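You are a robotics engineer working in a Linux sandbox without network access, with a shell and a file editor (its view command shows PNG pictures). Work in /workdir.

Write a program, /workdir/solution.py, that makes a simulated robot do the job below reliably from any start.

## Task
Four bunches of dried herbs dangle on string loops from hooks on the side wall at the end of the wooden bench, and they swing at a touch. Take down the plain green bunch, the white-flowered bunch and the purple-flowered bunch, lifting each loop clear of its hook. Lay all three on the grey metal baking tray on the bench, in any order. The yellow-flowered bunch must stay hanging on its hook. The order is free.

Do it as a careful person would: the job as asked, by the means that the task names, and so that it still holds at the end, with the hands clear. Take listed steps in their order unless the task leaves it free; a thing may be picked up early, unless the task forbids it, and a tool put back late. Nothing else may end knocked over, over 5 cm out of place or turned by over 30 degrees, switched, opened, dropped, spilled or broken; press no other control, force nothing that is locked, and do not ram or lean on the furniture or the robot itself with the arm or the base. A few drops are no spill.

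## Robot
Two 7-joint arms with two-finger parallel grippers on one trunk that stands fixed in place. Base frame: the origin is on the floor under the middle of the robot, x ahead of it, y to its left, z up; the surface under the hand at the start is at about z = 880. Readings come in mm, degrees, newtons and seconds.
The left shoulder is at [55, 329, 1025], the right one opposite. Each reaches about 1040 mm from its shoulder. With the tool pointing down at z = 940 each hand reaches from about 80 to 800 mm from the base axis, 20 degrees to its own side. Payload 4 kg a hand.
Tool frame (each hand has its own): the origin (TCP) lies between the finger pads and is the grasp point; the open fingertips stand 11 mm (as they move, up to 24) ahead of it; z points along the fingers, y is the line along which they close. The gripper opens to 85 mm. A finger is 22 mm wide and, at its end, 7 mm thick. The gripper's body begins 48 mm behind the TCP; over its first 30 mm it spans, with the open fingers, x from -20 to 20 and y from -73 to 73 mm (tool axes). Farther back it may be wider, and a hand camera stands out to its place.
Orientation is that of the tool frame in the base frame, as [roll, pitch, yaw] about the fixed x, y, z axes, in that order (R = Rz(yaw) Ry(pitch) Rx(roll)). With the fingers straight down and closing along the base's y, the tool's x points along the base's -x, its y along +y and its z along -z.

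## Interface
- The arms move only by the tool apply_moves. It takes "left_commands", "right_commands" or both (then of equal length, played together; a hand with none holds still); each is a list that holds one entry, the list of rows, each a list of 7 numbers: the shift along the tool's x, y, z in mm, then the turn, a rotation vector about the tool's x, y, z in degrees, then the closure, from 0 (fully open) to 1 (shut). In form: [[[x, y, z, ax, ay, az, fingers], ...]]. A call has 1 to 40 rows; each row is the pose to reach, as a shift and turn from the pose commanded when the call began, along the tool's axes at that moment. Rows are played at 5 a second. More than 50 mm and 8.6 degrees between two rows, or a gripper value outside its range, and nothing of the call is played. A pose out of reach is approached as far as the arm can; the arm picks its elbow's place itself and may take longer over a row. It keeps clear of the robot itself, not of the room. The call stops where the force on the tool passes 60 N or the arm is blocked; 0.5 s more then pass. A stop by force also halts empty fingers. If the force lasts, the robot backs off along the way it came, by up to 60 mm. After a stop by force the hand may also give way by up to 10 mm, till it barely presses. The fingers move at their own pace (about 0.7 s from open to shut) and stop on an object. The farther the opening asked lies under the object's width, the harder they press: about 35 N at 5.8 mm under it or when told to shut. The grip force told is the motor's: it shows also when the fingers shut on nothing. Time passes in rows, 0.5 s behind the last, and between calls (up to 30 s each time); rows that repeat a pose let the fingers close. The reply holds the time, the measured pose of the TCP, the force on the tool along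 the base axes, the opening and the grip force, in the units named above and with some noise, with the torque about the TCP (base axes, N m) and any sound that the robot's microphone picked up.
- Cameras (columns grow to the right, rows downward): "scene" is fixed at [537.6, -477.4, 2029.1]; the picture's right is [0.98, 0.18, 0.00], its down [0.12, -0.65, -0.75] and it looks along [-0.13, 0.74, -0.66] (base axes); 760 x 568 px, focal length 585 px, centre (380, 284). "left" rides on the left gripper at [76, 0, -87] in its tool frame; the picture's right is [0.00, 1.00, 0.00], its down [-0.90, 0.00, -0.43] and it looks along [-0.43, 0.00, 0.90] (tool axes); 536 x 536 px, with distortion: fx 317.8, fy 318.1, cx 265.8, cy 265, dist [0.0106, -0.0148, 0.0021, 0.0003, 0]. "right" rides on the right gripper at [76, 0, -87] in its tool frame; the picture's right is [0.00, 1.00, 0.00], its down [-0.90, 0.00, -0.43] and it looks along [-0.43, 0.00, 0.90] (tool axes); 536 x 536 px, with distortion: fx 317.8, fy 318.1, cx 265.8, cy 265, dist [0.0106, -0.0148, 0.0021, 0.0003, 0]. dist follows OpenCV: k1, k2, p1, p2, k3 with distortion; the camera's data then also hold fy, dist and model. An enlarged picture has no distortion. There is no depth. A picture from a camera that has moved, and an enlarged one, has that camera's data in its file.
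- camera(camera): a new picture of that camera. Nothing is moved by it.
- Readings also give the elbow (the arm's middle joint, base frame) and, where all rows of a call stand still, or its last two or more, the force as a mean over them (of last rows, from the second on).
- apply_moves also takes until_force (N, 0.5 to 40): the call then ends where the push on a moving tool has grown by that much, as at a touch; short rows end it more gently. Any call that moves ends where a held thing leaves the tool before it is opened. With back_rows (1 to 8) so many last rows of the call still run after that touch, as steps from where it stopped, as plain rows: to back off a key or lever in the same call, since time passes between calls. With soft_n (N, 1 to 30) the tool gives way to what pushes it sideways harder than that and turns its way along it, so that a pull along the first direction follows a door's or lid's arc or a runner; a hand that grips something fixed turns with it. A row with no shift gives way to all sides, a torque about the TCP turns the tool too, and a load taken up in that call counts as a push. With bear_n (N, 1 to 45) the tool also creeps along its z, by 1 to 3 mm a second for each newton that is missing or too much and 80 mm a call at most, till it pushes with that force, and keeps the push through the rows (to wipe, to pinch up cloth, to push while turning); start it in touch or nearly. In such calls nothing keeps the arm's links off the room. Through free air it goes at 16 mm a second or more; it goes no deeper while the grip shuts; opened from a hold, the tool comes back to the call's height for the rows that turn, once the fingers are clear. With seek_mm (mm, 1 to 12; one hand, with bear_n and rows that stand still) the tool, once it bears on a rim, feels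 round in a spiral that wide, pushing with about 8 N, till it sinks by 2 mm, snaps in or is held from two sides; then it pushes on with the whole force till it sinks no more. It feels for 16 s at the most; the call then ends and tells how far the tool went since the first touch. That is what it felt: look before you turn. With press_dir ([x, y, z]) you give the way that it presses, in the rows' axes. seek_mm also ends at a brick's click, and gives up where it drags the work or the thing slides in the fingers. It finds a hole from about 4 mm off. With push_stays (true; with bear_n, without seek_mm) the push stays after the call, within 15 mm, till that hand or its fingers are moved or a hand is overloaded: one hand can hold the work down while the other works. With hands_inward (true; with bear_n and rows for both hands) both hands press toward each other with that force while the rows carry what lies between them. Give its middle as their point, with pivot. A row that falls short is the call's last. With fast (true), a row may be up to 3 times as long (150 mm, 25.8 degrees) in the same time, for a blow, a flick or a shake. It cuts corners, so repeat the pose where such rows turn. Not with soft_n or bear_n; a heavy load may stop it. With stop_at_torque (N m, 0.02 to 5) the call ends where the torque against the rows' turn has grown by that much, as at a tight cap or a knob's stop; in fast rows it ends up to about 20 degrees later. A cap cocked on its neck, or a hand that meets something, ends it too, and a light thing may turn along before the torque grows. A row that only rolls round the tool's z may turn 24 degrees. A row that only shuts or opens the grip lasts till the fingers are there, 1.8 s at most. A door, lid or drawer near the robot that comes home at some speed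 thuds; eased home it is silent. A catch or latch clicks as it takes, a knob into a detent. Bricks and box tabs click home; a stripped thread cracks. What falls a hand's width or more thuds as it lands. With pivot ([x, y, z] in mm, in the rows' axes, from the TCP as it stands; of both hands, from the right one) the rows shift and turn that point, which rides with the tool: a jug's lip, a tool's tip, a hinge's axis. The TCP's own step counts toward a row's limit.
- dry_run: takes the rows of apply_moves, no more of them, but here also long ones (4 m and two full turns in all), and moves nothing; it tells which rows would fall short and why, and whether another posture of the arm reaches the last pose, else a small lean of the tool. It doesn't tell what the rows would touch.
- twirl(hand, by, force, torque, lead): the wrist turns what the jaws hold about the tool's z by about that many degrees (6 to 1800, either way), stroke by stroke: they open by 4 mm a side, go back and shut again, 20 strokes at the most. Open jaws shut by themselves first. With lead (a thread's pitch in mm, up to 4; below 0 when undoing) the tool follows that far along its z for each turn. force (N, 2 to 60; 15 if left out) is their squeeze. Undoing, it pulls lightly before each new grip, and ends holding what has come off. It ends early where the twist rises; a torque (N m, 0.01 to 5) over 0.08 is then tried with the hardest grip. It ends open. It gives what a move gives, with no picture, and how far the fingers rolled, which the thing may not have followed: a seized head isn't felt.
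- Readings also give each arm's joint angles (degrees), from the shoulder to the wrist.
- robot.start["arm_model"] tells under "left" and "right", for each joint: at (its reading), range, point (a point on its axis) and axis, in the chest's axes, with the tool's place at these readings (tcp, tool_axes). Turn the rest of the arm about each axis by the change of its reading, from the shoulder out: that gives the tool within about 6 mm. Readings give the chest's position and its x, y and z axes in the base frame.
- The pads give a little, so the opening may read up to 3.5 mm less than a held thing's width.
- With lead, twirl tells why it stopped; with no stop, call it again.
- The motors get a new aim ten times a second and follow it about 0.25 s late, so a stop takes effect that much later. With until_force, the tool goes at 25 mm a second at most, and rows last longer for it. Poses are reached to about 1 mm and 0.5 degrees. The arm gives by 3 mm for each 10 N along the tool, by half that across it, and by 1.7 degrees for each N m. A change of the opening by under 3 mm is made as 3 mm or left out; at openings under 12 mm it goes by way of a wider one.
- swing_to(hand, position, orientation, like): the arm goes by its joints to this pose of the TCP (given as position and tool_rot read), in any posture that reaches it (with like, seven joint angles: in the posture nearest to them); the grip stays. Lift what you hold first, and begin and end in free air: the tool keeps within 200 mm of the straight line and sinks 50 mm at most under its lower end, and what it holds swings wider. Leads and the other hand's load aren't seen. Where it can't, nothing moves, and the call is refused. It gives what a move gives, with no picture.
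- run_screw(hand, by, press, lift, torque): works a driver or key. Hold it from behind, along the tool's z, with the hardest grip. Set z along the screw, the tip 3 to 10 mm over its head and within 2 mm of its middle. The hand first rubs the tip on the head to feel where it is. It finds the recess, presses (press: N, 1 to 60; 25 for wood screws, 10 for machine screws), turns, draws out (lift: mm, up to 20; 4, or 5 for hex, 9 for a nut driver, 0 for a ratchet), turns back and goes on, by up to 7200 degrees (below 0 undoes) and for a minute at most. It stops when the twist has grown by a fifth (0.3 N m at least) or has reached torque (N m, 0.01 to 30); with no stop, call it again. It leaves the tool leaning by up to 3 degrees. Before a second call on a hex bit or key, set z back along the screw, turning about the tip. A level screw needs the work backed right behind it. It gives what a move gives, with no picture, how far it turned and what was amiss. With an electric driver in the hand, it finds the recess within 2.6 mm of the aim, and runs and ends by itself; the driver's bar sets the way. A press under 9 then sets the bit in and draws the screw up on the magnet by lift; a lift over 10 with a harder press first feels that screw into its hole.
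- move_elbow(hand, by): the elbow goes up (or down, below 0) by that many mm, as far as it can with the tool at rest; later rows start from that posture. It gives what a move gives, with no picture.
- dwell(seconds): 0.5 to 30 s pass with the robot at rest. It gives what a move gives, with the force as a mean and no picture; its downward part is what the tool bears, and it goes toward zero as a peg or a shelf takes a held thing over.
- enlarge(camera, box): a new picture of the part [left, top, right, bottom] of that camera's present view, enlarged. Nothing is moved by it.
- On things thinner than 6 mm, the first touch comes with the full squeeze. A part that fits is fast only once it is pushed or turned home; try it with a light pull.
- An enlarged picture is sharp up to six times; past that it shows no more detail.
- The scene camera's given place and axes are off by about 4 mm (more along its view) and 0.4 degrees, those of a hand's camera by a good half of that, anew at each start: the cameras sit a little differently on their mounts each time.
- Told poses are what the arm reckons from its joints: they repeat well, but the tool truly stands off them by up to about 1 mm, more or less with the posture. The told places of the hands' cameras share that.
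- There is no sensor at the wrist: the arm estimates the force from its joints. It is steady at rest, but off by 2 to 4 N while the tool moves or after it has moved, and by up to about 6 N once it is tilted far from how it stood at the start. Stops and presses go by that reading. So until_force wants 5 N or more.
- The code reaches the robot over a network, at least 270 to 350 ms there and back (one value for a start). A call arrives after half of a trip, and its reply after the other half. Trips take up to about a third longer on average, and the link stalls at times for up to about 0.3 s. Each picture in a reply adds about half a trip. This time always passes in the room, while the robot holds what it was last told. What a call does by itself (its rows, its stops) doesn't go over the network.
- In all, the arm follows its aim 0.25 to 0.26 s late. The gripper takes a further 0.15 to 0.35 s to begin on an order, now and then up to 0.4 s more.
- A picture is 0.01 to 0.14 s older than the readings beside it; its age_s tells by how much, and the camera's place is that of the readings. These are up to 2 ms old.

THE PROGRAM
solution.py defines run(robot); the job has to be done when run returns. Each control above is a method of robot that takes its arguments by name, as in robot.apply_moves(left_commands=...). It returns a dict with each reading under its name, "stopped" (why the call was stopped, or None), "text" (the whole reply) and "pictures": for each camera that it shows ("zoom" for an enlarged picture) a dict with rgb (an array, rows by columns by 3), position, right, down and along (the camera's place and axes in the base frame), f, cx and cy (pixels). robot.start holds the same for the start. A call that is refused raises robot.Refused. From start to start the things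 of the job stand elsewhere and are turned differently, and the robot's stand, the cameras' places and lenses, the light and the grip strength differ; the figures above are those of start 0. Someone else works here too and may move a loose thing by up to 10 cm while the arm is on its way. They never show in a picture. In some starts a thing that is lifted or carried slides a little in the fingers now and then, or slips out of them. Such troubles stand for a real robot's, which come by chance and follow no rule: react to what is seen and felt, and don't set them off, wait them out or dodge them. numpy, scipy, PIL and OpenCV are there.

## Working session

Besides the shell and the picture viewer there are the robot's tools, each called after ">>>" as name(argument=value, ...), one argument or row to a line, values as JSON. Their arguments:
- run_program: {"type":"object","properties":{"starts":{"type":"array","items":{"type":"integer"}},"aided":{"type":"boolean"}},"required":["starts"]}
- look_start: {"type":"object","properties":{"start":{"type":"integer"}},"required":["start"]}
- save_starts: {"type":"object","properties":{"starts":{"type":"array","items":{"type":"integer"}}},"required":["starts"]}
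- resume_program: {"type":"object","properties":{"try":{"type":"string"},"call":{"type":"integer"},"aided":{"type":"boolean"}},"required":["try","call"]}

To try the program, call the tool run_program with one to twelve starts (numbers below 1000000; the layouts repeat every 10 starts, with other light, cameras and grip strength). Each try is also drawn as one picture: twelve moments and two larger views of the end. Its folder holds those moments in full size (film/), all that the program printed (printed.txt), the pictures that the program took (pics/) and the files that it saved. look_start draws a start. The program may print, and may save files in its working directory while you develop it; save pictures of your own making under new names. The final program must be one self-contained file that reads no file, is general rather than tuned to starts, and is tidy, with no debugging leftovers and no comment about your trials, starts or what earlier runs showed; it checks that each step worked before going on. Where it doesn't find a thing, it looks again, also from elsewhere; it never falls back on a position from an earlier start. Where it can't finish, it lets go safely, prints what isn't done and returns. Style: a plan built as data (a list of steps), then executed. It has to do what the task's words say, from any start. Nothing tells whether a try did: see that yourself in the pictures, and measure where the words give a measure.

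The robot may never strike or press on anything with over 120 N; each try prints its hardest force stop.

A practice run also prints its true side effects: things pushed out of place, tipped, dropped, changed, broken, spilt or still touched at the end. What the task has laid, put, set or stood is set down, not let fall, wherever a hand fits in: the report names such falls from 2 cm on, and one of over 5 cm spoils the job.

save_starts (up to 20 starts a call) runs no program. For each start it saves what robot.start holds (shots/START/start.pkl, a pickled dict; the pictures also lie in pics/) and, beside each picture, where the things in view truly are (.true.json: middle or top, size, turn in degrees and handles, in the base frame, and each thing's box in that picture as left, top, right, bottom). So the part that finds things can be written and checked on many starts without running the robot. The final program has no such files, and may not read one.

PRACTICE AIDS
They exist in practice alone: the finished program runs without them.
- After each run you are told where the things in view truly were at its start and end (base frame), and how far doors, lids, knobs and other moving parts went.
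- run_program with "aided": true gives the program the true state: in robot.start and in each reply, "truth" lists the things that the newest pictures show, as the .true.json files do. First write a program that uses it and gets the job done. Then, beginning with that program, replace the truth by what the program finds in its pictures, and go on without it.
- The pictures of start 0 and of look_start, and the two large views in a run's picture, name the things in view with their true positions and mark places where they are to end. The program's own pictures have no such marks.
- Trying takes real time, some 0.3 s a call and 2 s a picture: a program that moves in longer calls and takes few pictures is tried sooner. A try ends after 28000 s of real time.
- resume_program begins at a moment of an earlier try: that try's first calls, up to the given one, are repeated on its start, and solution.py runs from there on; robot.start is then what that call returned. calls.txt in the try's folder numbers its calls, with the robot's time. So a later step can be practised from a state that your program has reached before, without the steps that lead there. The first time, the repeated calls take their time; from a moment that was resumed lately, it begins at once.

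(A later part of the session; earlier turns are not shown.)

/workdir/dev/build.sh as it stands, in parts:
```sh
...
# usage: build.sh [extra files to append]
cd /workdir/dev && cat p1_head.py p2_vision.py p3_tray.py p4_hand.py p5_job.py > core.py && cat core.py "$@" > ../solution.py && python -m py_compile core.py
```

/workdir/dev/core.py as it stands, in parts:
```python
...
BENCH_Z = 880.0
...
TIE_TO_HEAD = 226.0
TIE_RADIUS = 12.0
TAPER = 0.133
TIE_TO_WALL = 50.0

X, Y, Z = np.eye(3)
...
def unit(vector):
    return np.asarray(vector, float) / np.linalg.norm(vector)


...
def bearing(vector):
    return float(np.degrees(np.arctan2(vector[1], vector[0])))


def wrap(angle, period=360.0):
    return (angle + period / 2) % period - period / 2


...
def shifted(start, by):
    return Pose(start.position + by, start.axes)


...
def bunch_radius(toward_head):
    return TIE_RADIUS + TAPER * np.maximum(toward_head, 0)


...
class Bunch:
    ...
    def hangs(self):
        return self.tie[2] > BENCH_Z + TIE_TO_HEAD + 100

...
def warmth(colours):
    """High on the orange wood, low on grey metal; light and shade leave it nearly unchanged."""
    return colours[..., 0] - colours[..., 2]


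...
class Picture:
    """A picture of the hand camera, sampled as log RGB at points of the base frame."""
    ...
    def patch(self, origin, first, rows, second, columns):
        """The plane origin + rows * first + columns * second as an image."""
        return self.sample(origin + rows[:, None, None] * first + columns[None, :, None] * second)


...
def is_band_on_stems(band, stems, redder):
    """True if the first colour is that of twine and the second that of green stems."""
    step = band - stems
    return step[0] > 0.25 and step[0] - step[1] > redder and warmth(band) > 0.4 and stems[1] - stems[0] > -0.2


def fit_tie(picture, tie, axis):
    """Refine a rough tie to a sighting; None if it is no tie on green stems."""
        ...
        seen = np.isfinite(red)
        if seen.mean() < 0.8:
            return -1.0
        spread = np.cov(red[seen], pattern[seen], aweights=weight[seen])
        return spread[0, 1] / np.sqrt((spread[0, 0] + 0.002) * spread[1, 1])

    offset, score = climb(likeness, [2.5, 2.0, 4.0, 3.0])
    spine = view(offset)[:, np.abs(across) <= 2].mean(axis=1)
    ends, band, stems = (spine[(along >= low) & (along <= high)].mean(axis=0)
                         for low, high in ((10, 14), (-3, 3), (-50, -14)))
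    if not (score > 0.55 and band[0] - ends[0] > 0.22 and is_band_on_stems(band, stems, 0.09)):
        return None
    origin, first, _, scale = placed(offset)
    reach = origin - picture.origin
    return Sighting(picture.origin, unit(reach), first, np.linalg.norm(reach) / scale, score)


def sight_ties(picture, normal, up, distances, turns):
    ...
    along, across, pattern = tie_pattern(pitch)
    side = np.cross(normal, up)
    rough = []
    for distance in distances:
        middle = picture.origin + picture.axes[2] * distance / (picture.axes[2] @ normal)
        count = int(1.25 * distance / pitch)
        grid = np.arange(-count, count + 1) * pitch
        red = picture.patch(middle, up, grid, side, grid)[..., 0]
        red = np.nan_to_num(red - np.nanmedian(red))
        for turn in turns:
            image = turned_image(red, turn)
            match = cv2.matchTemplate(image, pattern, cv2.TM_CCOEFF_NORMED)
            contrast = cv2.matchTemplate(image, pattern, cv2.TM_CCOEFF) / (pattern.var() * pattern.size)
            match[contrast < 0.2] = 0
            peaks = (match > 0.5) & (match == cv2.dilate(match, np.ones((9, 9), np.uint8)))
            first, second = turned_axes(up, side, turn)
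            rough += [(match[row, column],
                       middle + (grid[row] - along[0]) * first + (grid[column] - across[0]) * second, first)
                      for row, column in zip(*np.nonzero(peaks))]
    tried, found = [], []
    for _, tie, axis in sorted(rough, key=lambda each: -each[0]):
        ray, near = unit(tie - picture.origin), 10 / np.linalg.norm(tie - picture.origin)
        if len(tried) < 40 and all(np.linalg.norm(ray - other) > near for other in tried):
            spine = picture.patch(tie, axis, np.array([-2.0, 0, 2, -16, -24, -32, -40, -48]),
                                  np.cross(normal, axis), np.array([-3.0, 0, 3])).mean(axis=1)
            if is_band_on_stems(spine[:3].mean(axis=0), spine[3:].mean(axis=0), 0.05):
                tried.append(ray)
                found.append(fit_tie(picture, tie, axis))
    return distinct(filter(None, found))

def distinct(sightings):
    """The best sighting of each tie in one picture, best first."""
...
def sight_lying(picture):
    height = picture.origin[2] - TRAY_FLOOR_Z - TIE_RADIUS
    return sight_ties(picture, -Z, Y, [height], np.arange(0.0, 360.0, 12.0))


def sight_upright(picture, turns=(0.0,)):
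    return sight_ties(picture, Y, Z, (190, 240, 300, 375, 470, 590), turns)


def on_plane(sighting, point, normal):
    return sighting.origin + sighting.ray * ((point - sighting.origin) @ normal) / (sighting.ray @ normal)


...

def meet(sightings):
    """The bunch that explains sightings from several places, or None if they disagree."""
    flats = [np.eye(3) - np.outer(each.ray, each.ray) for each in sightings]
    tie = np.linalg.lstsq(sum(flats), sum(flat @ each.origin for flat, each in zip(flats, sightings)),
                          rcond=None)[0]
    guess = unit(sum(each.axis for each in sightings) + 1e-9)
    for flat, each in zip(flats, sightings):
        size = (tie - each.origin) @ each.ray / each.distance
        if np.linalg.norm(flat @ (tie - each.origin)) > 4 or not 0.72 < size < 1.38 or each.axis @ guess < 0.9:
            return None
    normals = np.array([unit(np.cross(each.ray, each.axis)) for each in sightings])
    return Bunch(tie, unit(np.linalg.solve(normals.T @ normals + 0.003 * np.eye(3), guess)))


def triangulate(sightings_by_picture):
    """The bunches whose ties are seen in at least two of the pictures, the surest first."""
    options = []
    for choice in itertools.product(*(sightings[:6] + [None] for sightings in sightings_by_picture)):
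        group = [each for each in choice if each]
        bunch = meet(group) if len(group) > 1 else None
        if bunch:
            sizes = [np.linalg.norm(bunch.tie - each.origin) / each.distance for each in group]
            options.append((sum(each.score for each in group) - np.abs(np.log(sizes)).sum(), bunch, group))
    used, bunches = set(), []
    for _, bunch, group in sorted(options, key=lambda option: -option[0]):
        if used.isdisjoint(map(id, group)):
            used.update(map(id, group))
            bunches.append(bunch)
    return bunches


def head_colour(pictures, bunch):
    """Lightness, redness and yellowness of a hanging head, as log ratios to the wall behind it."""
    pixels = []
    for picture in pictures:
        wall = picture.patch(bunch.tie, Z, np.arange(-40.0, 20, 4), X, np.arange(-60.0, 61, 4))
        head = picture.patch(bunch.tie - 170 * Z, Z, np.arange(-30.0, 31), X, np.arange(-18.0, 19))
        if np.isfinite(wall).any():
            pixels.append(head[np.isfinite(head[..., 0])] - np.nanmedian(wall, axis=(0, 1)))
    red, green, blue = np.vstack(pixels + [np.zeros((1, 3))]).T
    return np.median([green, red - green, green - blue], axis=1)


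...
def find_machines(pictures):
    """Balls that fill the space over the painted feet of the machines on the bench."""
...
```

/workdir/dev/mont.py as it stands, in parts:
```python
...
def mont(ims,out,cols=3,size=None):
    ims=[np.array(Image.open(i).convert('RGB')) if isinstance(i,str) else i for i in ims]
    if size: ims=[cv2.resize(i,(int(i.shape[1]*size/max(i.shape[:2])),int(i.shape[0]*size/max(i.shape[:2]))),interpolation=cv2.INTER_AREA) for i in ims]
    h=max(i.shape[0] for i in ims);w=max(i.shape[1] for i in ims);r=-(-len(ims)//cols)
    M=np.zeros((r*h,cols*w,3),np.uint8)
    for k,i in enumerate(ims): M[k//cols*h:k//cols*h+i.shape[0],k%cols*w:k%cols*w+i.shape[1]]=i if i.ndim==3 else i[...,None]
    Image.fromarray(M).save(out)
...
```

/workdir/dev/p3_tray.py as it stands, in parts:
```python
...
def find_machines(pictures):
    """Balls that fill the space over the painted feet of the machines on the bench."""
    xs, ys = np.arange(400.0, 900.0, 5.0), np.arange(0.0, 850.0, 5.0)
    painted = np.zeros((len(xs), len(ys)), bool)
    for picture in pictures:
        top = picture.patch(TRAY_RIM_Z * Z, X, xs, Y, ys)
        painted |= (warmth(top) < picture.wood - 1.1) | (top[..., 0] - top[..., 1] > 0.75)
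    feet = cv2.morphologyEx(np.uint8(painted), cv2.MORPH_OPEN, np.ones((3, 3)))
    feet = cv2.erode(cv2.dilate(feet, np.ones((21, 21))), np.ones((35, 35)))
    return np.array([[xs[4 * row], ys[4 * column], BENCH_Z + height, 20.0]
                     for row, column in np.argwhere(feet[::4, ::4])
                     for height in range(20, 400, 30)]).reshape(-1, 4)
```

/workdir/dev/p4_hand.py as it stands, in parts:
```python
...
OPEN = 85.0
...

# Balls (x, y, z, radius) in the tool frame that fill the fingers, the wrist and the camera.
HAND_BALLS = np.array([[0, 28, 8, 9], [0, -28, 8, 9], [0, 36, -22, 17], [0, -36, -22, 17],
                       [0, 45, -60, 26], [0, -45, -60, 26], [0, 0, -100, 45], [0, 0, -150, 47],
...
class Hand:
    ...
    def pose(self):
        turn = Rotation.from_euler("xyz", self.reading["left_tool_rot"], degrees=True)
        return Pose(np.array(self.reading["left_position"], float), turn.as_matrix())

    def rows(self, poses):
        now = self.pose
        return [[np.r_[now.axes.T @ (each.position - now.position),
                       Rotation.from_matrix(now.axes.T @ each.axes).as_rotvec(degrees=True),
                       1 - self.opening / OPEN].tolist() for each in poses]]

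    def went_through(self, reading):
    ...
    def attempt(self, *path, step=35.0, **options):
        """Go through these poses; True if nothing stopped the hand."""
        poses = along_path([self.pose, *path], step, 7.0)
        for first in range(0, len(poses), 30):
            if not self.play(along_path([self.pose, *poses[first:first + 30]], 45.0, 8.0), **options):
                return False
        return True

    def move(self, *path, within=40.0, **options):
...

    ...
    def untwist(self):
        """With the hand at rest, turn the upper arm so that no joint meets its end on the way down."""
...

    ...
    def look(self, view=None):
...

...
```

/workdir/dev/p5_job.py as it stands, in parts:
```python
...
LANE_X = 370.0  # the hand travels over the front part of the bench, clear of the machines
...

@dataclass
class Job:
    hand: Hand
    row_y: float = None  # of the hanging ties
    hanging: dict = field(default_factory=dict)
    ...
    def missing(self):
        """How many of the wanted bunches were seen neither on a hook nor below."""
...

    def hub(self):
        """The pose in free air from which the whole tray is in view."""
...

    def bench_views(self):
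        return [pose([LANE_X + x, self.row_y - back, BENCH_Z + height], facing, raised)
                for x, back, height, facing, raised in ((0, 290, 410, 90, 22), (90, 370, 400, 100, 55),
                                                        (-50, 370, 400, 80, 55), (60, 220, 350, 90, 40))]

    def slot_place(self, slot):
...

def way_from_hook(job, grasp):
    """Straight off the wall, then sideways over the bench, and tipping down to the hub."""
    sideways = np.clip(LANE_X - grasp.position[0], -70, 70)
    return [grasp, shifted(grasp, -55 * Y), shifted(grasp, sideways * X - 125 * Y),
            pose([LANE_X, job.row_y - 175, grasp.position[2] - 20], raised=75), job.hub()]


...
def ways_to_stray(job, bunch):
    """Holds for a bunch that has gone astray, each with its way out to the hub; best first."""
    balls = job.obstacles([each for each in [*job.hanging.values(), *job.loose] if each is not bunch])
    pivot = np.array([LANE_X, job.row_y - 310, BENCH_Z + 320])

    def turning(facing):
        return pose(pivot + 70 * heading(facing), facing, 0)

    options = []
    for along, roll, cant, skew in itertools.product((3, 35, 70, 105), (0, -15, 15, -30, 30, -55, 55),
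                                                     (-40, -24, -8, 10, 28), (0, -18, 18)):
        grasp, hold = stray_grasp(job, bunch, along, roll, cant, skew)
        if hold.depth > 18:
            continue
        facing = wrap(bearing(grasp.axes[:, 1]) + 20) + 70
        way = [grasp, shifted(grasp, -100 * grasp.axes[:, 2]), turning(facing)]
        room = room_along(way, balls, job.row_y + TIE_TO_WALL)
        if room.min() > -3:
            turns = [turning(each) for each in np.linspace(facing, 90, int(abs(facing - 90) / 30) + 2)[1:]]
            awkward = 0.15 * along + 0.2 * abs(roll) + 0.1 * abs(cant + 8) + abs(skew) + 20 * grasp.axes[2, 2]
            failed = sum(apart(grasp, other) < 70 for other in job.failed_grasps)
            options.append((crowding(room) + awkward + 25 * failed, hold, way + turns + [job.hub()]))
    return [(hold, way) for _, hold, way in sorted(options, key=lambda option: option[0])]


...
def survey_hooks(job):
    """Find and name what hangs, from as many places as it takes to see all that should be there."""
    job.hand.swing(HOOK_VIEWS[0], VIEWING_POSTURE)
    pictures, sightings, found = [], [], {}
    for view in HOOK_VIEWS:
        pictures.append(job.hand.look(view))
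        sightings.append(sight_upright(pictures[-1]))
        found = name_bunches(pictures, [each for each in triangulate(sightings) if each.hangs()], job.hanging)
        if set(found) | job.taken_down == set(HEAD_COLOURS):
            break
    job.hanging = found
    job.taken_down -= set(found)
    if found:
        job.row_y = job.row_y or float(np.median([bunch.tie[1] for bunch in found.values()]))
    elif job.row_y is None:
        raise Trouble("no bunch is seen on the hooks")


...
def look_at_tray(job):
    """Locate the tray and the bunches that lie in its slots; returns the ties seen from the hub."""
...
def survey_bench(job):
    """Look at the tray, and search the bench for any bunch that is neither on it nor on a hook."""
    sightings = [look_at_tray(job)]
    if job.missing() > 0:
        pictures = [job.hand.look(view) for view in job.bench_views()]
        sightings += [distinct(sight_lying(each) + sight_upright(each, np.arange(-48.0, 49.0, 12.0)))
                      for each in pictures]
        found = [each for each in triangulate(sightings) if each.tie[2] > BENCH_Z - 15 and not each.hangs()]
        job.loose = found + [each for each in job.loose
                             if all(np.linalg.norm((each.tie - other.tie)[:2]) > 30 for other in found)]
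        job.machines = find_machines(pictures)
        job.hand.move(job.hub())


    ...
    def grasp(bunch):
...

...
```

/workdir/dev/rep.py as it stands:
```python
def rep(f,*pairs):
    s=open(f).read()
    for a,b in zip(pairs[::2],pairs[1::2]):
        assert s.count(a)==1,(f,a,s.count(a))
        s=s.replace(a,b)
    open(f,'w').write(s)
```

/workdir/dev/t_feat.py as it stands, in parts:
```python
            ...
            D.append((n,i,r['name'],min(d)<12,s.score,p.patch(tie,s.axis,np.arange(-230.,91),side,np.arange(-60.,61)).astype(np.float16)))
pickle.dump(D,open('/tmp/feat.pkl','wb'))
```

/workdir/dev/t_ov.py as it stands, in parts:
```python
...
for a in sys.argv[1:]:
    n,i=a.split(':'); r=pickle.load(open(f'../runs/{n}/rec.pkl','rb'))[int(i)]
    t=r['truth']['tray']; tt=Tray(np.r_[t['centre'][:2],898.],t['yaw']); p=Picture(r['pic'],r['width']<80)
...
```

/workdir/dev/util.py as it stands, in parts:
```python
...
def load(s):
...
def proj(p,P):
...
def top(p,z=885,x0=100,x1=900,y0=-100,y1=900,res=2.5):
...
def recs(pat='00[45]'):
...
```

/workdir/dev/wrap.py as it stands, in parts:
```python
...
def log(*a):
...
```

```bash
cd /workdir/dev && python - <<'E'
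from rep import rep
rep('p1_head.py','''TAPER = 0.133
''','''HEAD_RADIUS = 42.0
''','''    return TIE_RADIUS + TAPER * np.maximum(toward_head, 0)''','''    return np.interp(toward_head, [0, TIE_TO_HEAD], [TIE_RADIUS, HEAD_RADIUS])''')
rep('p2_vision.py','''        red = np.nan_to_num(red - np.nanmedian(red))
''','''        if not np.isfinite(red).any():
            continue
        red = np.nan_to_num(red - np.nanmedian(red))
''','''    guess = unit(sum(each.axis for each in sightings) + 1e-9)
    for flat, each in zip(flats, sightings):
        size = (tie - each.origin) @ each.ray / each.distance
        if np.linalg.norm(flat @ (tie - each.origin)) > 4 or not 0.72 < size < 1.38 or each.axis @ guess < 0.9:
            return None
    normals = np.array([unit(np.cross(each.ray, each.axis)) for each in sightings])
    return Bunch(tie, unit(np.linalg.solve(normals.T @ normals + 0.003 * np.eye(3), guess)))
''','''    for flat, each in zip(flats, sightings):
        size = (tie - each.origin) @ each.ray / each.distance
        if np.linalg.norm(flat @ (tie - each.origin)) > 5 or not 0.65 < size < 1.5:
            return None
    axes = resting_axes(tie[2] - BENCH_Z)
    agreement = np.array([axes @ unit(flat @ each.axis) / np.linalg.norm(axes @ flat, axis=1)
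                          for flat, each in zip(flats, sightings)])
    best = np.argmax(agreement.sum(axis=0))
    return Bunch(tie, axes[best]) if agreement[:, best].min() > 0.9 else None
''','''def meet(''','''def resting_axes(height):
    """The axes that a bunch can have with its tie this high over the bench."""
    if height > TIE_TO_HEAD - 10:
        return Z[None]
    rise = np.arcsin(max(height - 5, 0) / np.hypot(TIE_TO_HEAD, HEAD_RADIUS)) - np.arctan2(HEAD_RADIUS, TIE_TO_HEAD)
    turns = np.radians(np.arange(360))
    return np.cos(rise) * np.column_stack([np.cos(turns), np.sin(turns), 0 * turns]) + np.sin(rise) * Z


def meet(''')
s=open('p2_vision.py').read()
old=s[s.index('def triangulate('):s.index('def head_colour')]
rep('p2_vision.py',old,'''def triangulate(sightings):
    """The bunches whose ties are seen from at least two places, the surest first."""
    def elsewhere(sighting, group):
        return all(np.linalg.norm(sighting.origin - other.origin) > 35 for other in group)

    options = []
    for first, second in itertools.combinations(sightings, 2):
        group = [first, second]
        if elsewhere(second, [first]) and meet(group):
            for each in sightings:
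                if elsewhere(each, group) and meet(group + [each]):
                    group.append(each)
            bunch = meet(group)
            sizes = [np.linalg.norm(bunch.tie - each.origin) / each.distance for each in group]
            options.append((sum(each.score for each in group) - np.abs(np.log(sizes)).sum(), bunch, group))
    used, bunches = set(), []
    for _, bunch, group in sorted(options, key=lambda option: -option[0]):
        if used.isdisjoint(map(id, group)) and all(np.linalg.norm(bunch.tie - each.tie) > 18 for each in bunches):
            used.update(map(id, group))
            bunches.append(bunch)
    return bunches


''')
rep('p4_hand.py','''        now = self.pose
        return [[np.r_[now.axes.T @ (each.position - now.position),
                       Rotation.from_matrix(now.axes.T @ each.axes).as_rotvec(degrees=True),
                       1 - self.opening / OPEN].tolist() for each in poses]]
''','''        """The poses as rows, with turns that run on smoothly past 180 degrees."""
        now, rows, last = self.pose, [], np.zeros(3)
        for each in poses:
            turn = Rotation.from_matrix(now.axes.T @ each.axes).as_rotvec(degrees=True)
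            last = turn if np.linalg.norm(turn - last) < 180 else turn - 360 * unit(turn)
            rows.append(np.r_[now.axes.T @ (each.position - now.position), last, 1 - self.opening / OPEN].tolist())
        return [rows]
''','len(poses), 30)','len(poses), 24)','first + 30]','first + 24]')
rep('p5_job.py','''        sightings.append(sight_upright(pictures[-1]))''','''        sightings += sight_upright(pictures[-1])''',
'''        return [pose([LANE_X + x, self.row_y - back, BENCH_Z + height], facing, raised)
                for x, back, height, facing, raised in ((0, 290, 410, 90, 22), (90, 370, 400, 100, 55),
                                                        (-50, 370, 400, 80, 55), (60, 220, 350, 90, 40))]
''','''        return [pose([LANE_X + aside, self.row_y - back, BENCH_Z + height], facing, raised)
                for aside, back, height, facing, raised in BENCH_VIEWS]
''','''

@dataclass
class Job''','''# Beside the lane, back from the hooks, height over the bench, facing, raised.
BENCH_VIEWS = [(0, 290, 410, 90, 22), (100, 300, 380, 90, 22), (100, 530, 380, 90, 15), (-10, 540, 380, 90, 15),
               (-30, 420, 400, 85, 55), (90, 420, 400, 95, 55), (70, 250, 370, 90, 55), (-30, 250, 370, 80, 55),
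               (0, 560, 400, 85, 50), (100, 560, 400, 95, 50), (100, 420, 350, 0, 25), (100, 280, 350, 0, 25)]


@dataclass
class Job''','''    sightings = [look_at_tray(job)]
    if job.missing() > 0:
        pictures = [job.hand.look(view) for view in job.bench_views()]
        sightings += [distinct(sight_lying(each) + sight_upright(each, np.arange(-48.0, 49.0, 12.0)))
                      for each in pictures]
        found = [each for each in triangulate(sightings) if each.tie[2] > BENCH_Z - 15 and not each.hangs()]
        job.loose = found + [each for each in job.loose
                             if all(np.linalg.norm((each.tie - other.tie)[:2]) > 30 for other in found)]
        job.machines = find_machines(pictures)
        job.hand.move(job.hub())
''','''    sightings, pictures = look_at_tray(job), []
    laid = job.loose
    if job.missing() <= 0:
        return
    for view in job.bench_views():
        pictures.append(job.hand.look(view))
        sightings += sight_any(pictures[-1])
        found = [each for each in triangulate(sightings) if each.tie[2] > BENCH_Z - 15 and not each.hangs()]
        job.loose = found + [each for each in laid
                             if all(np.linalg.norm((each.tie - other.tie)[:2]) > 20 for other in found)]
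        if len(pictures) >= 4 and job.missing() <= 0:
            break
    job.machines = np.vstack([find_machines(pictures), jar_fence(job.row_y)])
    job.hand.move(job.hub())
    job.hand.untwist()
''','''        facing = wrap(bearing(grasp.axes[:, 1]) + 20) + 70''','''        facing = wrap(bearing(grasp.axes[:, 1]) - 90 - WRIST_MIDDLE) + WRIST_MIDDLE''',
'''            pose([LANE_X, job.row_y - 175, grasp.position[2] - 20], raised=75), job.hub()]''','''            pose([LANE_X + 30, job.row_y - 185, BENCH_Z + 365], raised=70), job.hub()]''',
'''shifted(grasp, sideways * X - 125 * Y),''','''shifted(grasp, sideways * X - 125 * Y - 60 * Z),''',
'''"""Straight off the wall, then sideways over the bench, and tipping down to the hub."""
    sideways = np.clip(LANE_X - grasp''','''"""Straight off the wall, then low over the bench, and tipping down to the hub."""
    sideways = np.clip(LANE_X + 30 - grasp''',
'''def way_from_hook''','''def jar_fence(row_y):
    """Balls that keep the hand from the far part of the bench, where glass jars stand."""
    return np.array([[x, row_y - 720, BENCH_Z + height, 40.0]
                     for x in range(200, 800, 30) for height in range(20, 120, 30)])


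def way_from_hook''')
rep('p4_hand.py','''
# Balls (x, y, z''','''WRIST_MIDDLE = 15.0  # the facing of the downward hand from which it can turn half round either way

# Balls (x, y, z''')
rep('p2_vision.py','''def on_plane(''','''def sight_any(picture):
    """Lying bunches, and standing or leaning ones if the picture looks toward the wall."""
    slanting = picture.axes[2] @ Y > 0.3
    return distinct(sight_lying(picture) + (sight_upright(picture, np.arange(-42.0, 43.0, 14.0)) if slanting else []))


def on_plane(''')
E
./build.sh wrap.py drop.py
cat > t_stray.py <<'E'
from util import *
from mont import mont
import sys,time
from core import *
np.set_printoptions(suppress=True,precision=2,linewidth=220); warnings.simplefilter('ignore')
ims=[]
for a in sys.argv[1:]:
    n,i,j=a.split(':'); R=pickle.load(open(f'../runs/{n}/rec.pkl','rb'))[int(i):int(j)+1]; S=[];P=[]
    for r in R:
        p=Picture(r['pic']); P.append(p); ss=sight_any(p); S+=ss; im=r['pic']['rgb'].copy()
        for s in ss:
            t=s.origin+s.ray*s.distance; u,v=np.int_(proj(r['pic'],[t,t-s.axis*70])).tolist(); cv2.circle(im,u,9,(0,255,255)); cv2.line(im,u,v,(0,255,255))
        ims.append(im)
    M=find_machines(P)
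    for uv in proj(R[-1]['pic'],M[M[:,2]<905,:3]): cv2.circle(ims[-1],np.int_(uv).tolist(),2,(255,0,255),-1)
    T=R[-1]['truth']
    print(a,[(T[k]['handles'][0],unit(np.subtract(T[k]['handles'][0],T[k]['centre']))) for k in ('mint','yarrow','oregano') if T[k]['centre'][2]<1200])
    print('   ',[(b.tie.round(),b.axis) for b in triangulate(S)])
mont(ims,'a.png',5,320)
E
python t_stray.py 008_start9:49:53 008_start7:53:57 008_start1:23:27
```

```text
008_start9:49:53 [([658.0, 287.0, 914.0], array([ 0.43, -0.9 , -0.03])), ([472.0, 116.0, 910.0], array([ 0.25, -0.96, -0.08])), ([366.0, 374.0, 907.0], array([ 0.04,  1.  , -0.08]))]
    [(array([365., 374., 907.]), array([ 0.02,  1.  , -0.09]))]
008_start7:53:57 [([502.0, 429.0, 903.0], array([ 0.14, -0.99, -0.08])), ([331.0, 549.0, 907.0], array([ 0.03,  1.  , -0.08])), ([383.0, 545.0, 900.0], array([-0.18,  0.98, -0.13]))]
    [(array([333., 551., 912.]), array([ 0.03,  1.  , -0.07])), (array([383., 548., 906.]), array([-0.17,  0.98, -0.09])), (array([501., 424., 908.]), array([ 0.09, -0.99, -0.08]))]
008_start1:23:27 [([523.0, 76.0, 938.0], array([ 0.39, -0.92,  0.08])), ([240.0, 59.0, 929.0], array([-0.36, -0.93,  0.03])), ([-96.0, 623.0, 23.0], array([-0.63,  0.77, -0.08]))]
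    []
```

View /workdir/dev/a.png

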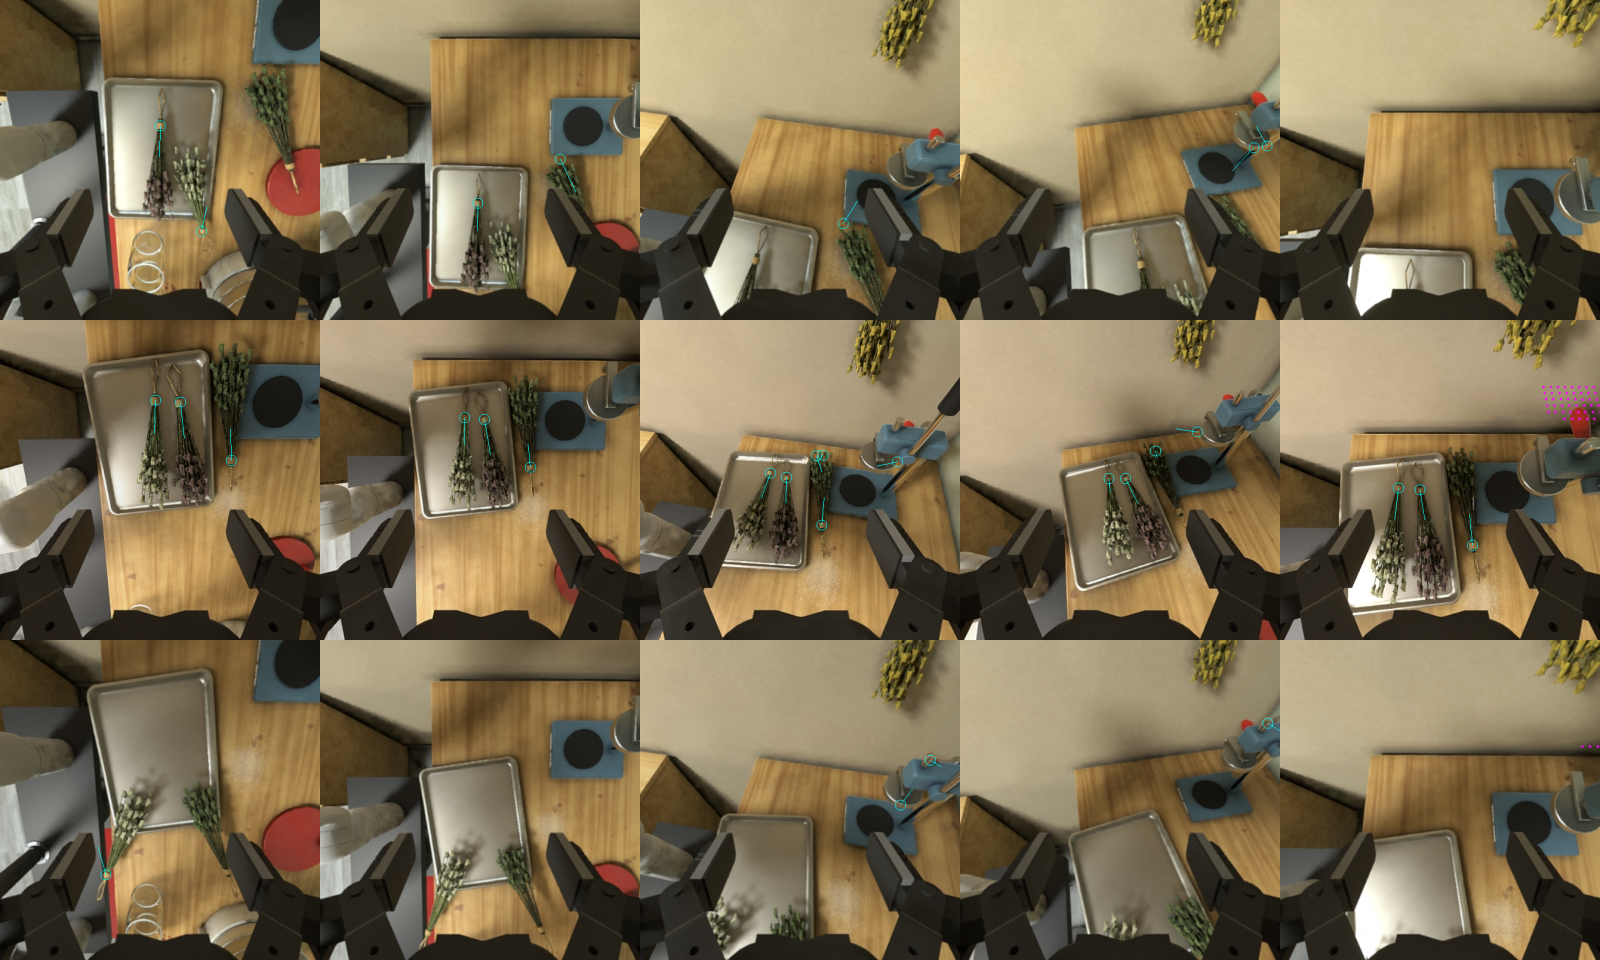

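```bash
cd /workdir/dev && python - <<'E'
from util import *
from core import *
import core
np.set_printoptions(suppress=True,precision=2,linewidth=220); warnings.simplefilter('ignore')
B=[];R=[];G=[];W=[]
for n,rec in recs():
    r=[r for r in rec if r['name']=='tray'][0]; T=rec[-1]['truth']; p=Picture(r['pic'])
    g=lambda c: np.nanmedian(p.patch(np.array(c,float),X,np.arange(-6.,7),Y,np.arange(-6.,7)),(0,1))
    f=lambda c:[c[0]-c[2]-p.wood,c[0]-c[1],c[0]-c[2]]
    o=np.r_[np.array(T['tansy']['centre'][:2])-[580,780],0]
    if 'jar seamer' in T: B.append(f(g([T['jar seamer']['centre'][0]-75,T['jar seamer']['centre'][1]+45,898])))
    R.append(f(g(o+[670,280,895]))); G.append(f(g([*T['tray']['centre'][:2],887]))); W.append(f(g(o+[450,750,880])))
for k in (B,R,G,W): print(np.nanpercentile(k,[0,50,100],axis=0).T.ravel())
r=pickle.load(open('../runs/008_start9/rec.pkl','rb'))[49]; p=Picture(r['pic']); o=r['truth']['mint']; h=np.array(o['handles'][0]); a=unit(h-o['centre'])
print(fit_tie(p,h,a)); print(p.patch(h,a,np.arange(-30,25.,5),np.cross(Z,a),np.array([0.]))[:,0].T)
Image.fromarray(r['pic']['rgb']).save('a.png')
E
```

```text
[-1.09 -1.01 -0.95 -0.23 -0.19 -0.14 -0.26 -0.2  -0.06]
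[nan nan nan nan nan nan nan nan nan]
[-0.62 -0.6  -0.4   0.03  0.08  0.16  0.14  0.26  0.49]
[-0.38 -0.07 -0.01  0.15  0.24  0.31  0.45  0.72  0.87]
Sighting(origin=array([ 361.3,  417.6, 1330.5]), ray=array([ 0.57, -0.26, -0.78]), axis=array([ 0.46, -0.89, -0.01]), distance=np.float64(391.2661294999987), score=np.float64(0.8016071083997953))
[[4.23 4.21 4.32 4.25 4.26 4.33 4.8  5.41 5.39 4.85 4.84]
 [4.24 4.22 4.33 4.25 4.26 4.31 4.65 5.25 5.24 4.74 4.68]
 [3.89 3.84 3.93 3.85 3.87 3.92 4.13 4.81 4.8  4.26 4.28]]
```

View /workdir/dev/a.png

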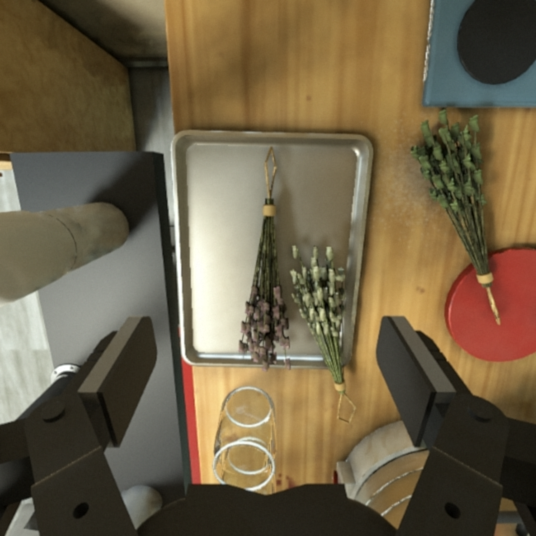

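```bash
cd /workdir/dev && python - <<'E'
from util import *
src=open('core.py').read().replace("    tried, found = [], []\n","    tried, found = [], []\n    globals()['RO']=rough; globals()['TR']=tried\n")
exec(src)
np.set_printoptions(suppress=True,precision=2,linewidth=220); warnings.simplefilter('ignore')
r=pickle.load(open('../runs/008_start9/rec.pkl','rb'))[49]; p=Picture(r['pic']); o=r['truth']['mint']; h=np.array(o['handles'][0])
import time; t0=time.time(); sight_lying(p); print(len(RO),len(TR),time.time()-t0)
for m,t,a in RO:
    if np.linalg.norm(t-h)<30:
        sp=p.patch(t,a,np.array([-2.0, 0, 2, -16, -24, -32, -40, -48]),np.cross(-Z,a),np.array([-3.,0,3])).mean(1)
        print(m,t,a,sp[:3].mean(0),sp[3:].mean(0),fit_tie(p,t,a))
E
```

```text
384 40 3.1641790866851807
0.59540945 [668.15 298.12 899.  ] [ 0.41 -0.91  0.  ] [4.27 4.19 3.83] [4.2  4.21 3.83] None
0.7358551 [676.08 275.38 899.  ] [ 0.41 -0.91  0.  ] [5.28 5.13 4.68] [4.22 4.2  3.83] None
0.5553588 [658.6  296.76 899.  ] [ 0.21 -0.98  0.  ] [4.42 4.41 4.03] [4.19 4.2  3.82] None
0.68139744 [669.46 274.53 899.  ] [ 0.21 -0.98  0.  ] [5.41 5.25 4.81] [4.25 4.25 3.87] None
0.57741785 [662.09 270.7  899.  ] [ 0. -1.  0.] [5.11 4.53 4.21] [4.32 4.3  3.91] None
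0.53078324 [639.92 276.07 899.  ] [-0.21 -0.98 -0.  ] [4.98 4.03 3.8 ] [4.46 4.24 3.82] None
```

```bash
cd /workdir/dev && python - <<'E'
from util import *
import warnings; warnings.simplefilter('ignore')
np.set_printoptions(suppress=True,precision=2,linewidth=220)
D=pickle.load(open('/tmp/feat.pkl','rb'))
def f(d):
    p=d[5].astype(float); sp=p[:,58:63].mean(1); t=sp[227:234].mean(0); s=sp[180:217].mean(0)
    return [t[0]-sp[237:248,0].min(),t[0]-s[0],(t[0]-t[1])-(s[0]-s[1]),t[0]-t[2],s[1]-s[0],s[1]-s[2],d[4]]
A=np.array([f(d) for d in D]); y=np.array([d[3] for d in D])
print(np.nanpercentile(A[y],[0,2,50],axis=0))
ok=(A[:,0]>0.27)&(A[:,1]>0.25)&(A[:,2]>0.09)&(A[:,3]>0.4)&(A[:,4]>-.2)&(A[:,5]>.2)
print((ok&y).sum(),y.sum(),(ok&~y).sum()); print(A[ok&~y])
from rep import rep
rep('p2_vision.py','''    ends, band, stems = (spine[(along >= low) & (along <= high)].mean(axis=0)
                         for low, high in ((10, 14), (-3, 3), (-50, -14)))
    if not (score > 0.55 and band[0] - ends[0] > 0.22 and is_band_on_stems(band, stems, 0.09)):
''','''    band, stems = spine[np.abs(along) <= 3].mean(axis=0), spine[np.abs(along + 32) <= 18].mean(axis=0)
    ends = spine[np.abs(along - 12) <= 5].min(axis=0)
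    if not (score > 0.55 and band[0] - ends[0] > 0.27 and is_band_on_stems(band, stems, 0.09)):
''','''    step = band - stems
    return step[0] > 0.25 and step[0] - step[1] > redder and warmth(band) > 0.4 and stems[1] - stems[0] > -0.2
''','''    step = band - stems
    return (step[0] > 0.25 and step[0] - step[1] > redder and warmth(band) > 0.4
            and stems[1] - stems[0] > -0.2 and stems[1] - stems[2] > 0.2)
''')
rep('p3_tray.py','''        painted |= (warmth(top) < picture.wood - 1.1) | (top[..., 0] - top[..., 1] > 0.75)
''','''        redness = top[..., 0] - top[..., 1]
        painted |= (redness > 0.65) | ((redness < -0.08) & (warmth(top) < picture.wood - 0.8))
''')
E
./build.sh wrap.py drop.py; python - <<'E'
from util import *
from core import *
r=pickle.load(open('../runs/008_start9/rec.pkl','rb'))[49]; p=Picture(r['pic'])
print([on_plane(s,900*Z,Z).round() for s in sight_lying(p)])
M=find_machines([p]); print(M[M[:,2]<905][:,:2].astype(int).tolist())
E
```

```text
[[ 0.49  0.47  0.1   0.58 -0.12  0.33  0.67]
 [ 0.56  0.6   0.14  0.59 -0.1   0.35  0.72]
 [ 0.82  0.93  0.16  0.7  -0.03  0.49  0.89]]
221 221 2
[[ 0.35  0.3   0.1   0.85 -0.19  0.46  0.69]
 [ 0.33  1.07  0.1   0.43 -0.02  0.55  0.59]]
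[array([365., 374., 900.]), array([679., 276., 900.]), array([471.,  97., 900.])]
[]
```

>>> run_program(
  starts=[9,1,3],
  aided=true,
)

```text
start 9: the program ran to its end; ended at 682 s after 236 calls; force stops 0; side effects: oregano bunch on the floor; mint bunch was dropped, not set down; yarrow bunch was dropped, not set down; picture: runs/009_start9/film.png
truly, at the start (base frame, mm): dried mint bunch middle [190.0, 780.0, 1295.0], turned 0.0 degrees; baking tray middle [365.0, 303.0, 889.0], turned -92.0 degrees; dried yarrow bunch middle [320.0, 780.0, 1295.0], turned 0.0 degrees; dried oregano bunch middle [450.0, 780.0, 1295.0], turned 0.0 degrees; dried tansy bunch middle [580.0, 780.0, 1295.0], turned 0.0 degrees; pitter plunger middle [400.0, -390.0, 1045.0], slid to -0.0 (shut 0.0, open 36.0); cherry pitter middle [407.0, -390.0, 942.0], turned -90.0 degrees; cherry middle [329.0, -284.0, 894.0], turned -6.0 degrees; cherry middle [342.0, -268.0, 894.0], turned 86.0 degrees; cherry middle [316.0, -269.0, 894.0], turned -103.0 degrees; cherry middle [328.0, -252.0, 894.0], turned 176.0 degrees; cherry saucer middle [330.0, -270.0, 888.0], turned -90.0 degrees; jar steriliser lid middle [618.0, -100.0, 1104.0], turned to -0.0 degrees (shut 0.0, open 92.0); washed jar middle [330.0, -50.0, 939.0], turned -90.0 degrees; jar steriliser switch middle [474.0, -72.0, 914.0], turned to -12.0 degrees (shut -12.0, open 12.0); jar steriliser middle [621.0, -100.0, 985.0], turned -90.0 degrees
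truly, at the end (base frame, mm): dried mint bunch middle [424.0, 334.0, 912.0], turned 21.0 degrees; baking tray middle [365.0, 303.0, 889.0], turned -92.0 degrees; dried yarrow bunch middle [377.0, 309.0, 909.0], turned 7.0 degrees; dried oregano bunch middle [-46.0, 490.0, 25.0], turned 45.0 degrees; dried tansy bunch middle [580.0, 780.0, 1295.0], turned 0.0 degrees; pitter plunger middle [400.0, -390.0, 1045.0], slid to -0.0 (shut 0.0, open 36.0); cherry pitter middle [407.0, -390.0, 942.0], turned -90.0 degrees; cherry middle [329.0, -284.0, 894.0], turned -6.0 degrees; cherry middle [342.0, -268.0, 894.0], turned 86.0 degrees; cherry middle [316.0, -269.0, 894.0], turned -103.0 degrees; cherry middle [328.0, -252.0, 894.0], turned 176.0 degrees; cherry saucer middle [330.0, -270.0, 888.0], turned -90.0 degrees; jar steriliser lid middle [618.0, -100.0, 1104.0], turned to -0.0 degrees (shut 0.0, open 92.0); washed jar middle [330.0, -50.0, 939.0], turned -90.0 degrees; jar steriliser switch middle [474.0, -72.0, 914.0], turned to -12.0 degrees (shut -12.0, open 12.0); seamer lever middle [670.0, 541.0, 1218.0], turned to -0.0 degrees (shut 0.0, open 85.0)
truly, parts that move: pitter plunger slides from 0 (shut) to 36 (open) mm: -0 at the start, -0 to -0 on the way, -0 at the end; jar steriliser lid turns from 0 (shut) to 92 (open) degrees: -0 at the start, -0 to -0 on the way, -0 at the end; jar steriliser switch turns from -12 (shut) to 12 (open) degrees: -12 at the start, -12 to -12 on the way, -12 at the end; seamer lever turns from 0 (shut) to 85 (open) degrees: -0 at the start, -0 to -0 on the way, -0 at the end; capper lever turns from 0 (shut) to 85 (open) degrees: -0 at the start, -0 to -0 on the way, -0 at the end; seamer ram slides from 0 (shut) to 40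 (open) mm: 0 at the start, 0 to 0 on the way, 0 at the end; seamer crank turns from 0 (shut) to 360 (open) degrees: -0 at the start, -0 to -0 on the way, -0 at the end; capper ram slides from 0 (shut) to 35 (open) mm: 0 at the start, 0 to 0 on the way, 0 at the end
carry_to_hub: the bunch slipped out of the fingers
pick_up: the hand cannot get at the fallen bunch
unhook: the bunch slipped out of the fingers
pick_up: there is no bunch in the fingers
carry_to_hub: the bunch slipped out of the fingers
Done: three bunches lie on the tray and the yellow one still hangs.

start 1: the program ran to its end; ended at 687 s after 237 calls; force stops 0; side effects: oregano bunch was dropped, not set down; mint bunch was dropped, not set down; yarrow bunch was dropped, not set down; picture: runs/009_start1/film.png
truly, at the start (base frame, mm): dried mint bunch middle [190.0, 680.0, 1295.0], turned 0.0 degrees; baking tray middle [361.0, 325.0, 889.0], turned 98.0 degrees; dried yarrow bunch middle [320.0, 680.0, 1295.0], turned 0.0 degrees; dried oregano bunch middle [450.0, 680.0, 1295.0], turned 0.0 degrees; dried tansy bunch middle [580.0, 680.0, 1295.0], turned 0.0 degrees; pitter plunger middle [400.0, -490.0, 1045.0], slid to -0.0 (shut 0.0, open 36.0); cherry middle [342.0, -368.0, 894.0], turned 86.0 degrees; cherry middle [328.0, -352.0, 894.0], turned 176.0 degrees; cherry middle [329.0, -384.0, 894.0], turned -6.0 degrees; cherry middle [316.0, -369.0, 894.0], turned -103.0 degrees; cherry saucer middle [330.0, -370.0, 888.0], turned -90.0 degrees; cherry pitter middle [407.0, -490.0, 942.0], turned -90.0 degrees; washed jar middle [330.0, -150.0, 939.0], turned -90.0 degrees; jar steriliser lid middle [618.0, -200.0, 1104.0], turned to -0.0 degrees (shut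 0.0, open 92.0); jar steriliser switch middle [474.0, -172.0, 914.0], turned to -12.0 degrees (shut -12.0, open 12.0); seamer ram middle [640.0, 531.0, 1060.0], slid to 0.0 (shut 0.0, open 40.0)
truly, at the end (base frame, mm): dried mint bunch middle [292.0, 328.0, 911.0], turned 2.0 degrees; baking tray middle [360.0, 330.0, 889.0], turned 98.0 degrees; dried yarrow bunch middle [347.0, 324.0, 909.0], turned 15.0 degrees; dried oregano bunch middle [403.0, 325.0, 909.0], turned -151.0 degrees; dried tansy bunch middle [580.0, 680.0, 1295.0], turned 0.0 degrees; pitter plunger middle [400.0, -490.0, 1045.0], slid to -0.0 (shut 0.0, open 36.0); cherry middle [342.0, -368.0, 894.0], turned 86.0 degrees; cherry middle [328.0, -352.0, 894.0], turned 176.0 degrees; cherry middle [329.0, -384.0, 894.0], turned -6.0 degrees; cherry middle [316.0, -369.0, 894.0], turned -103.0 degrees; cherry saucer middle [330.0, -370.0, 888.0], turned -90.0 degrees; cherry pitter middle [407.0, -490.0, 942.0], turned -90.0 degrees; washed jar middle [330.0, -150.0, 939.0], turned -90.0 degrees; jar steriliser lid middle [618.0, -200.0, 1104.0], turned to -0.0 degrees (shut 0.0, open 92.0); jar steriliser switch middle [474.0, -172.0, 914.0], turned to -12.0 degrees (shut -12.0, open 12.0); jar steriliser middle [621.0, -200.0, 985.0], turned -90.0 degrees
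truly, parts that move: pitter plunger slides from 0 (shut) to 36 (open) mm: -0 at the start, -0 to -0 on the way, -0 at the end; jar steriliser lid turns from 0 (shut) to 92 (open) degrees: -0 at the start, -0 to -0 on the way, -0 at the end; jar steriliser switch turns from -12 (shut) to 12 (open) degrees: -12 at the start, -12 to -12 on the way, -12 at the end; seamer ram slides from 0 (shut) to 40 (open) mm: 0 at the start, 0 to 0 on the way, 0 at the end; seamer lever turns from 0 (shut) to 85 (open) degrees: -0 at the start, -0 to -0 on the way, -0 at the end; capper ram slides from 0 (shut) to 35 (open) mm: 0 at the start, 0 to 0 on the way, 0 at the end
carry_to_hub: the bunch slipped out of the fingers
carry_to_hub: the bunch slipped out of the fingers
carry_to_hub: the bunch slipped out of the fingers
pick_up: the arm does not reach
check_laid: a bunch is not seen in its place on the tray
Done: three bunches lie on the tray and the yellow one still hangs.

start 3: the program ran to its end; ended at 1277 s after 388 calls; force stops 0; side effects: yarrow bunch was dropped, not set down; mint bunch was dropped, not set down; oregano bunch was dropped, not set down; picture: runs/009_start3/film.png
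truly, at the start (base frame, mm): dried mint bunch middle [190.0, 680.0, 1295.0], turned 0.0 degrees; baking tray middle [410.0, 219.0, 889.0], turned 61.0 degrees; dried yarrow bunch middle [320.0, 680.0, 1295.0], turned 0.0 degrees; dried oregano bunch middle [450.0, 680.0, 1295.0], turned 0.0 degrees; dried tansy bunch middle [580.0, 680.0, 1295.0], turned 0.0 degrees; pitter plunger middle [400.0, -490.0, 1045.0], slid to -0.0 (shut 0.0, open 36.0); cherry middle [342.0, -368.0, 894.0], turned 86.0 degrees; cherry middle [328.0, -352.0, 894.0], turned 176.0 degrees; cherry middle [329.0, -384.0, 894.0], turned -6.0 degrees; cherry middle [316.0, -369.0, 894.0], turned -103.0 degrees; cherry saucer middle [330.0, -370.0, 888.0], turned -90.0 degrees; cherry pitter middle [407.0, -490.0, 942.0], turned -90.0 degrees; washed jar middle [330.0, -150.0, 939.0], turned -90.0 degrees; jar steriliser lid middle [618.0, -200.0, 1104.0], turned to -0.0 degrees (shut 0.0, open 92.0); jar steriliser switch middle [474.0, -172.0, 914.0], turned to -12.0 degrees (shut -12.0, open 12.0); jar steriliser middle [621.0, -200.0, 985.0], turned -90.0 degrees
truly, at the end (base frame, mm): dried mint bunch middle [344.0, 241.0, 909.0], turned 142.0 degrees; baking tray middle [406.0, 213.0, 889.0], turned 61.0 degrees; dried yarrow bunch middle [402.0, 213.0, 913.0], turned 149.0 degrees; dried oregano bunch middle [444.0, 196.0, 909.0], turned 168.0 degrees; dried tansy bunch middle [580.0, 680.0, 1295.0], turned 0.0 degrees; pitter plunger middle [400.0, -490.0, 1045.0], slid to -0.0 (shut 0.0, open 36.0); cherry middle [342.0, -368.0, 894.0], turned 86.0 degrees; cherry middle [328.0, -352.0, 894.0], turned 176.0 degrees; cherry middle [329.0, -384.0, 894.0], turned -6.0 degrees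; cherry middle [316.0, -369.0, 894.0], turned -103.0 degrees; cherry saucer middle [330.0, -370.0, 888.0], turned -90.0 degrees; cherry pitter middle [407.0, -490.0, 942.0], turned -90.0 degrees; washed jar middle [330.0, -150.0, 939.0], turned -90.0 degrees; jar steriliser lid middle [618.0, -200.0, 1104.0], turned to -0.0 degrees (shut 0.0, open 92.0); jar steriliser switch middle [474.0, -172.0, 914.0], turned to -12.0 degrees (shut -12.0, open 12.0); capper ram middle [700.0, 130.0, 1154.0], slid to 0.0 (shut 0.0, open 35.0)
truly, parts that move: pitter plunger slides from 0 (shut) to 36 (open) mm: -0 at the start, -0 to -0 on the way, -0 at the end; jar steriliser lid turns from 0 (shut) to 92 (open) degrees: -0 at the start, -0 to -0 on the way, -0 at the end; jar steriliser switch turns from -12 (shut) to 12 (open) degrees: -12 at the start, -12 to -12 on the way, -12 at the end; seamer lever turns from 0 (shut) to 85 (open) degrees: -0 at the start, -0 to -0 on the way, -0 at the end; capper ram slides from 0 (shut) to 35 (open) mm: 0 at the start, 0 to 0 on the way, 0 at the end; seamer ram slides from 0 (shut) to 40 (open) mm: 0 at the start, 0 to 0 on the way, 0 at the end; seamer crank turns from 0 (shut) to 360 (open) degrees: -0 at the start, -0 to -0 on the way, -0 at the end
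carry_to_hub: the bunch slipped out of the fingers
carry_to_hub: the bunch slipped out of the fingers
pick_up: the bunch slipped out of the fingers
check_laid: a bunch is not seen in its place on the tray
lay_down: the bunch slipped out of the fingers
carry_to_hub: the bunch slipped out of the fingers
lay_down: the hand does not get down to the tray
check_laid: a bunch is not seen in its place on the tray
Not done: only 2 of 3 bunches are seen on the tray
```

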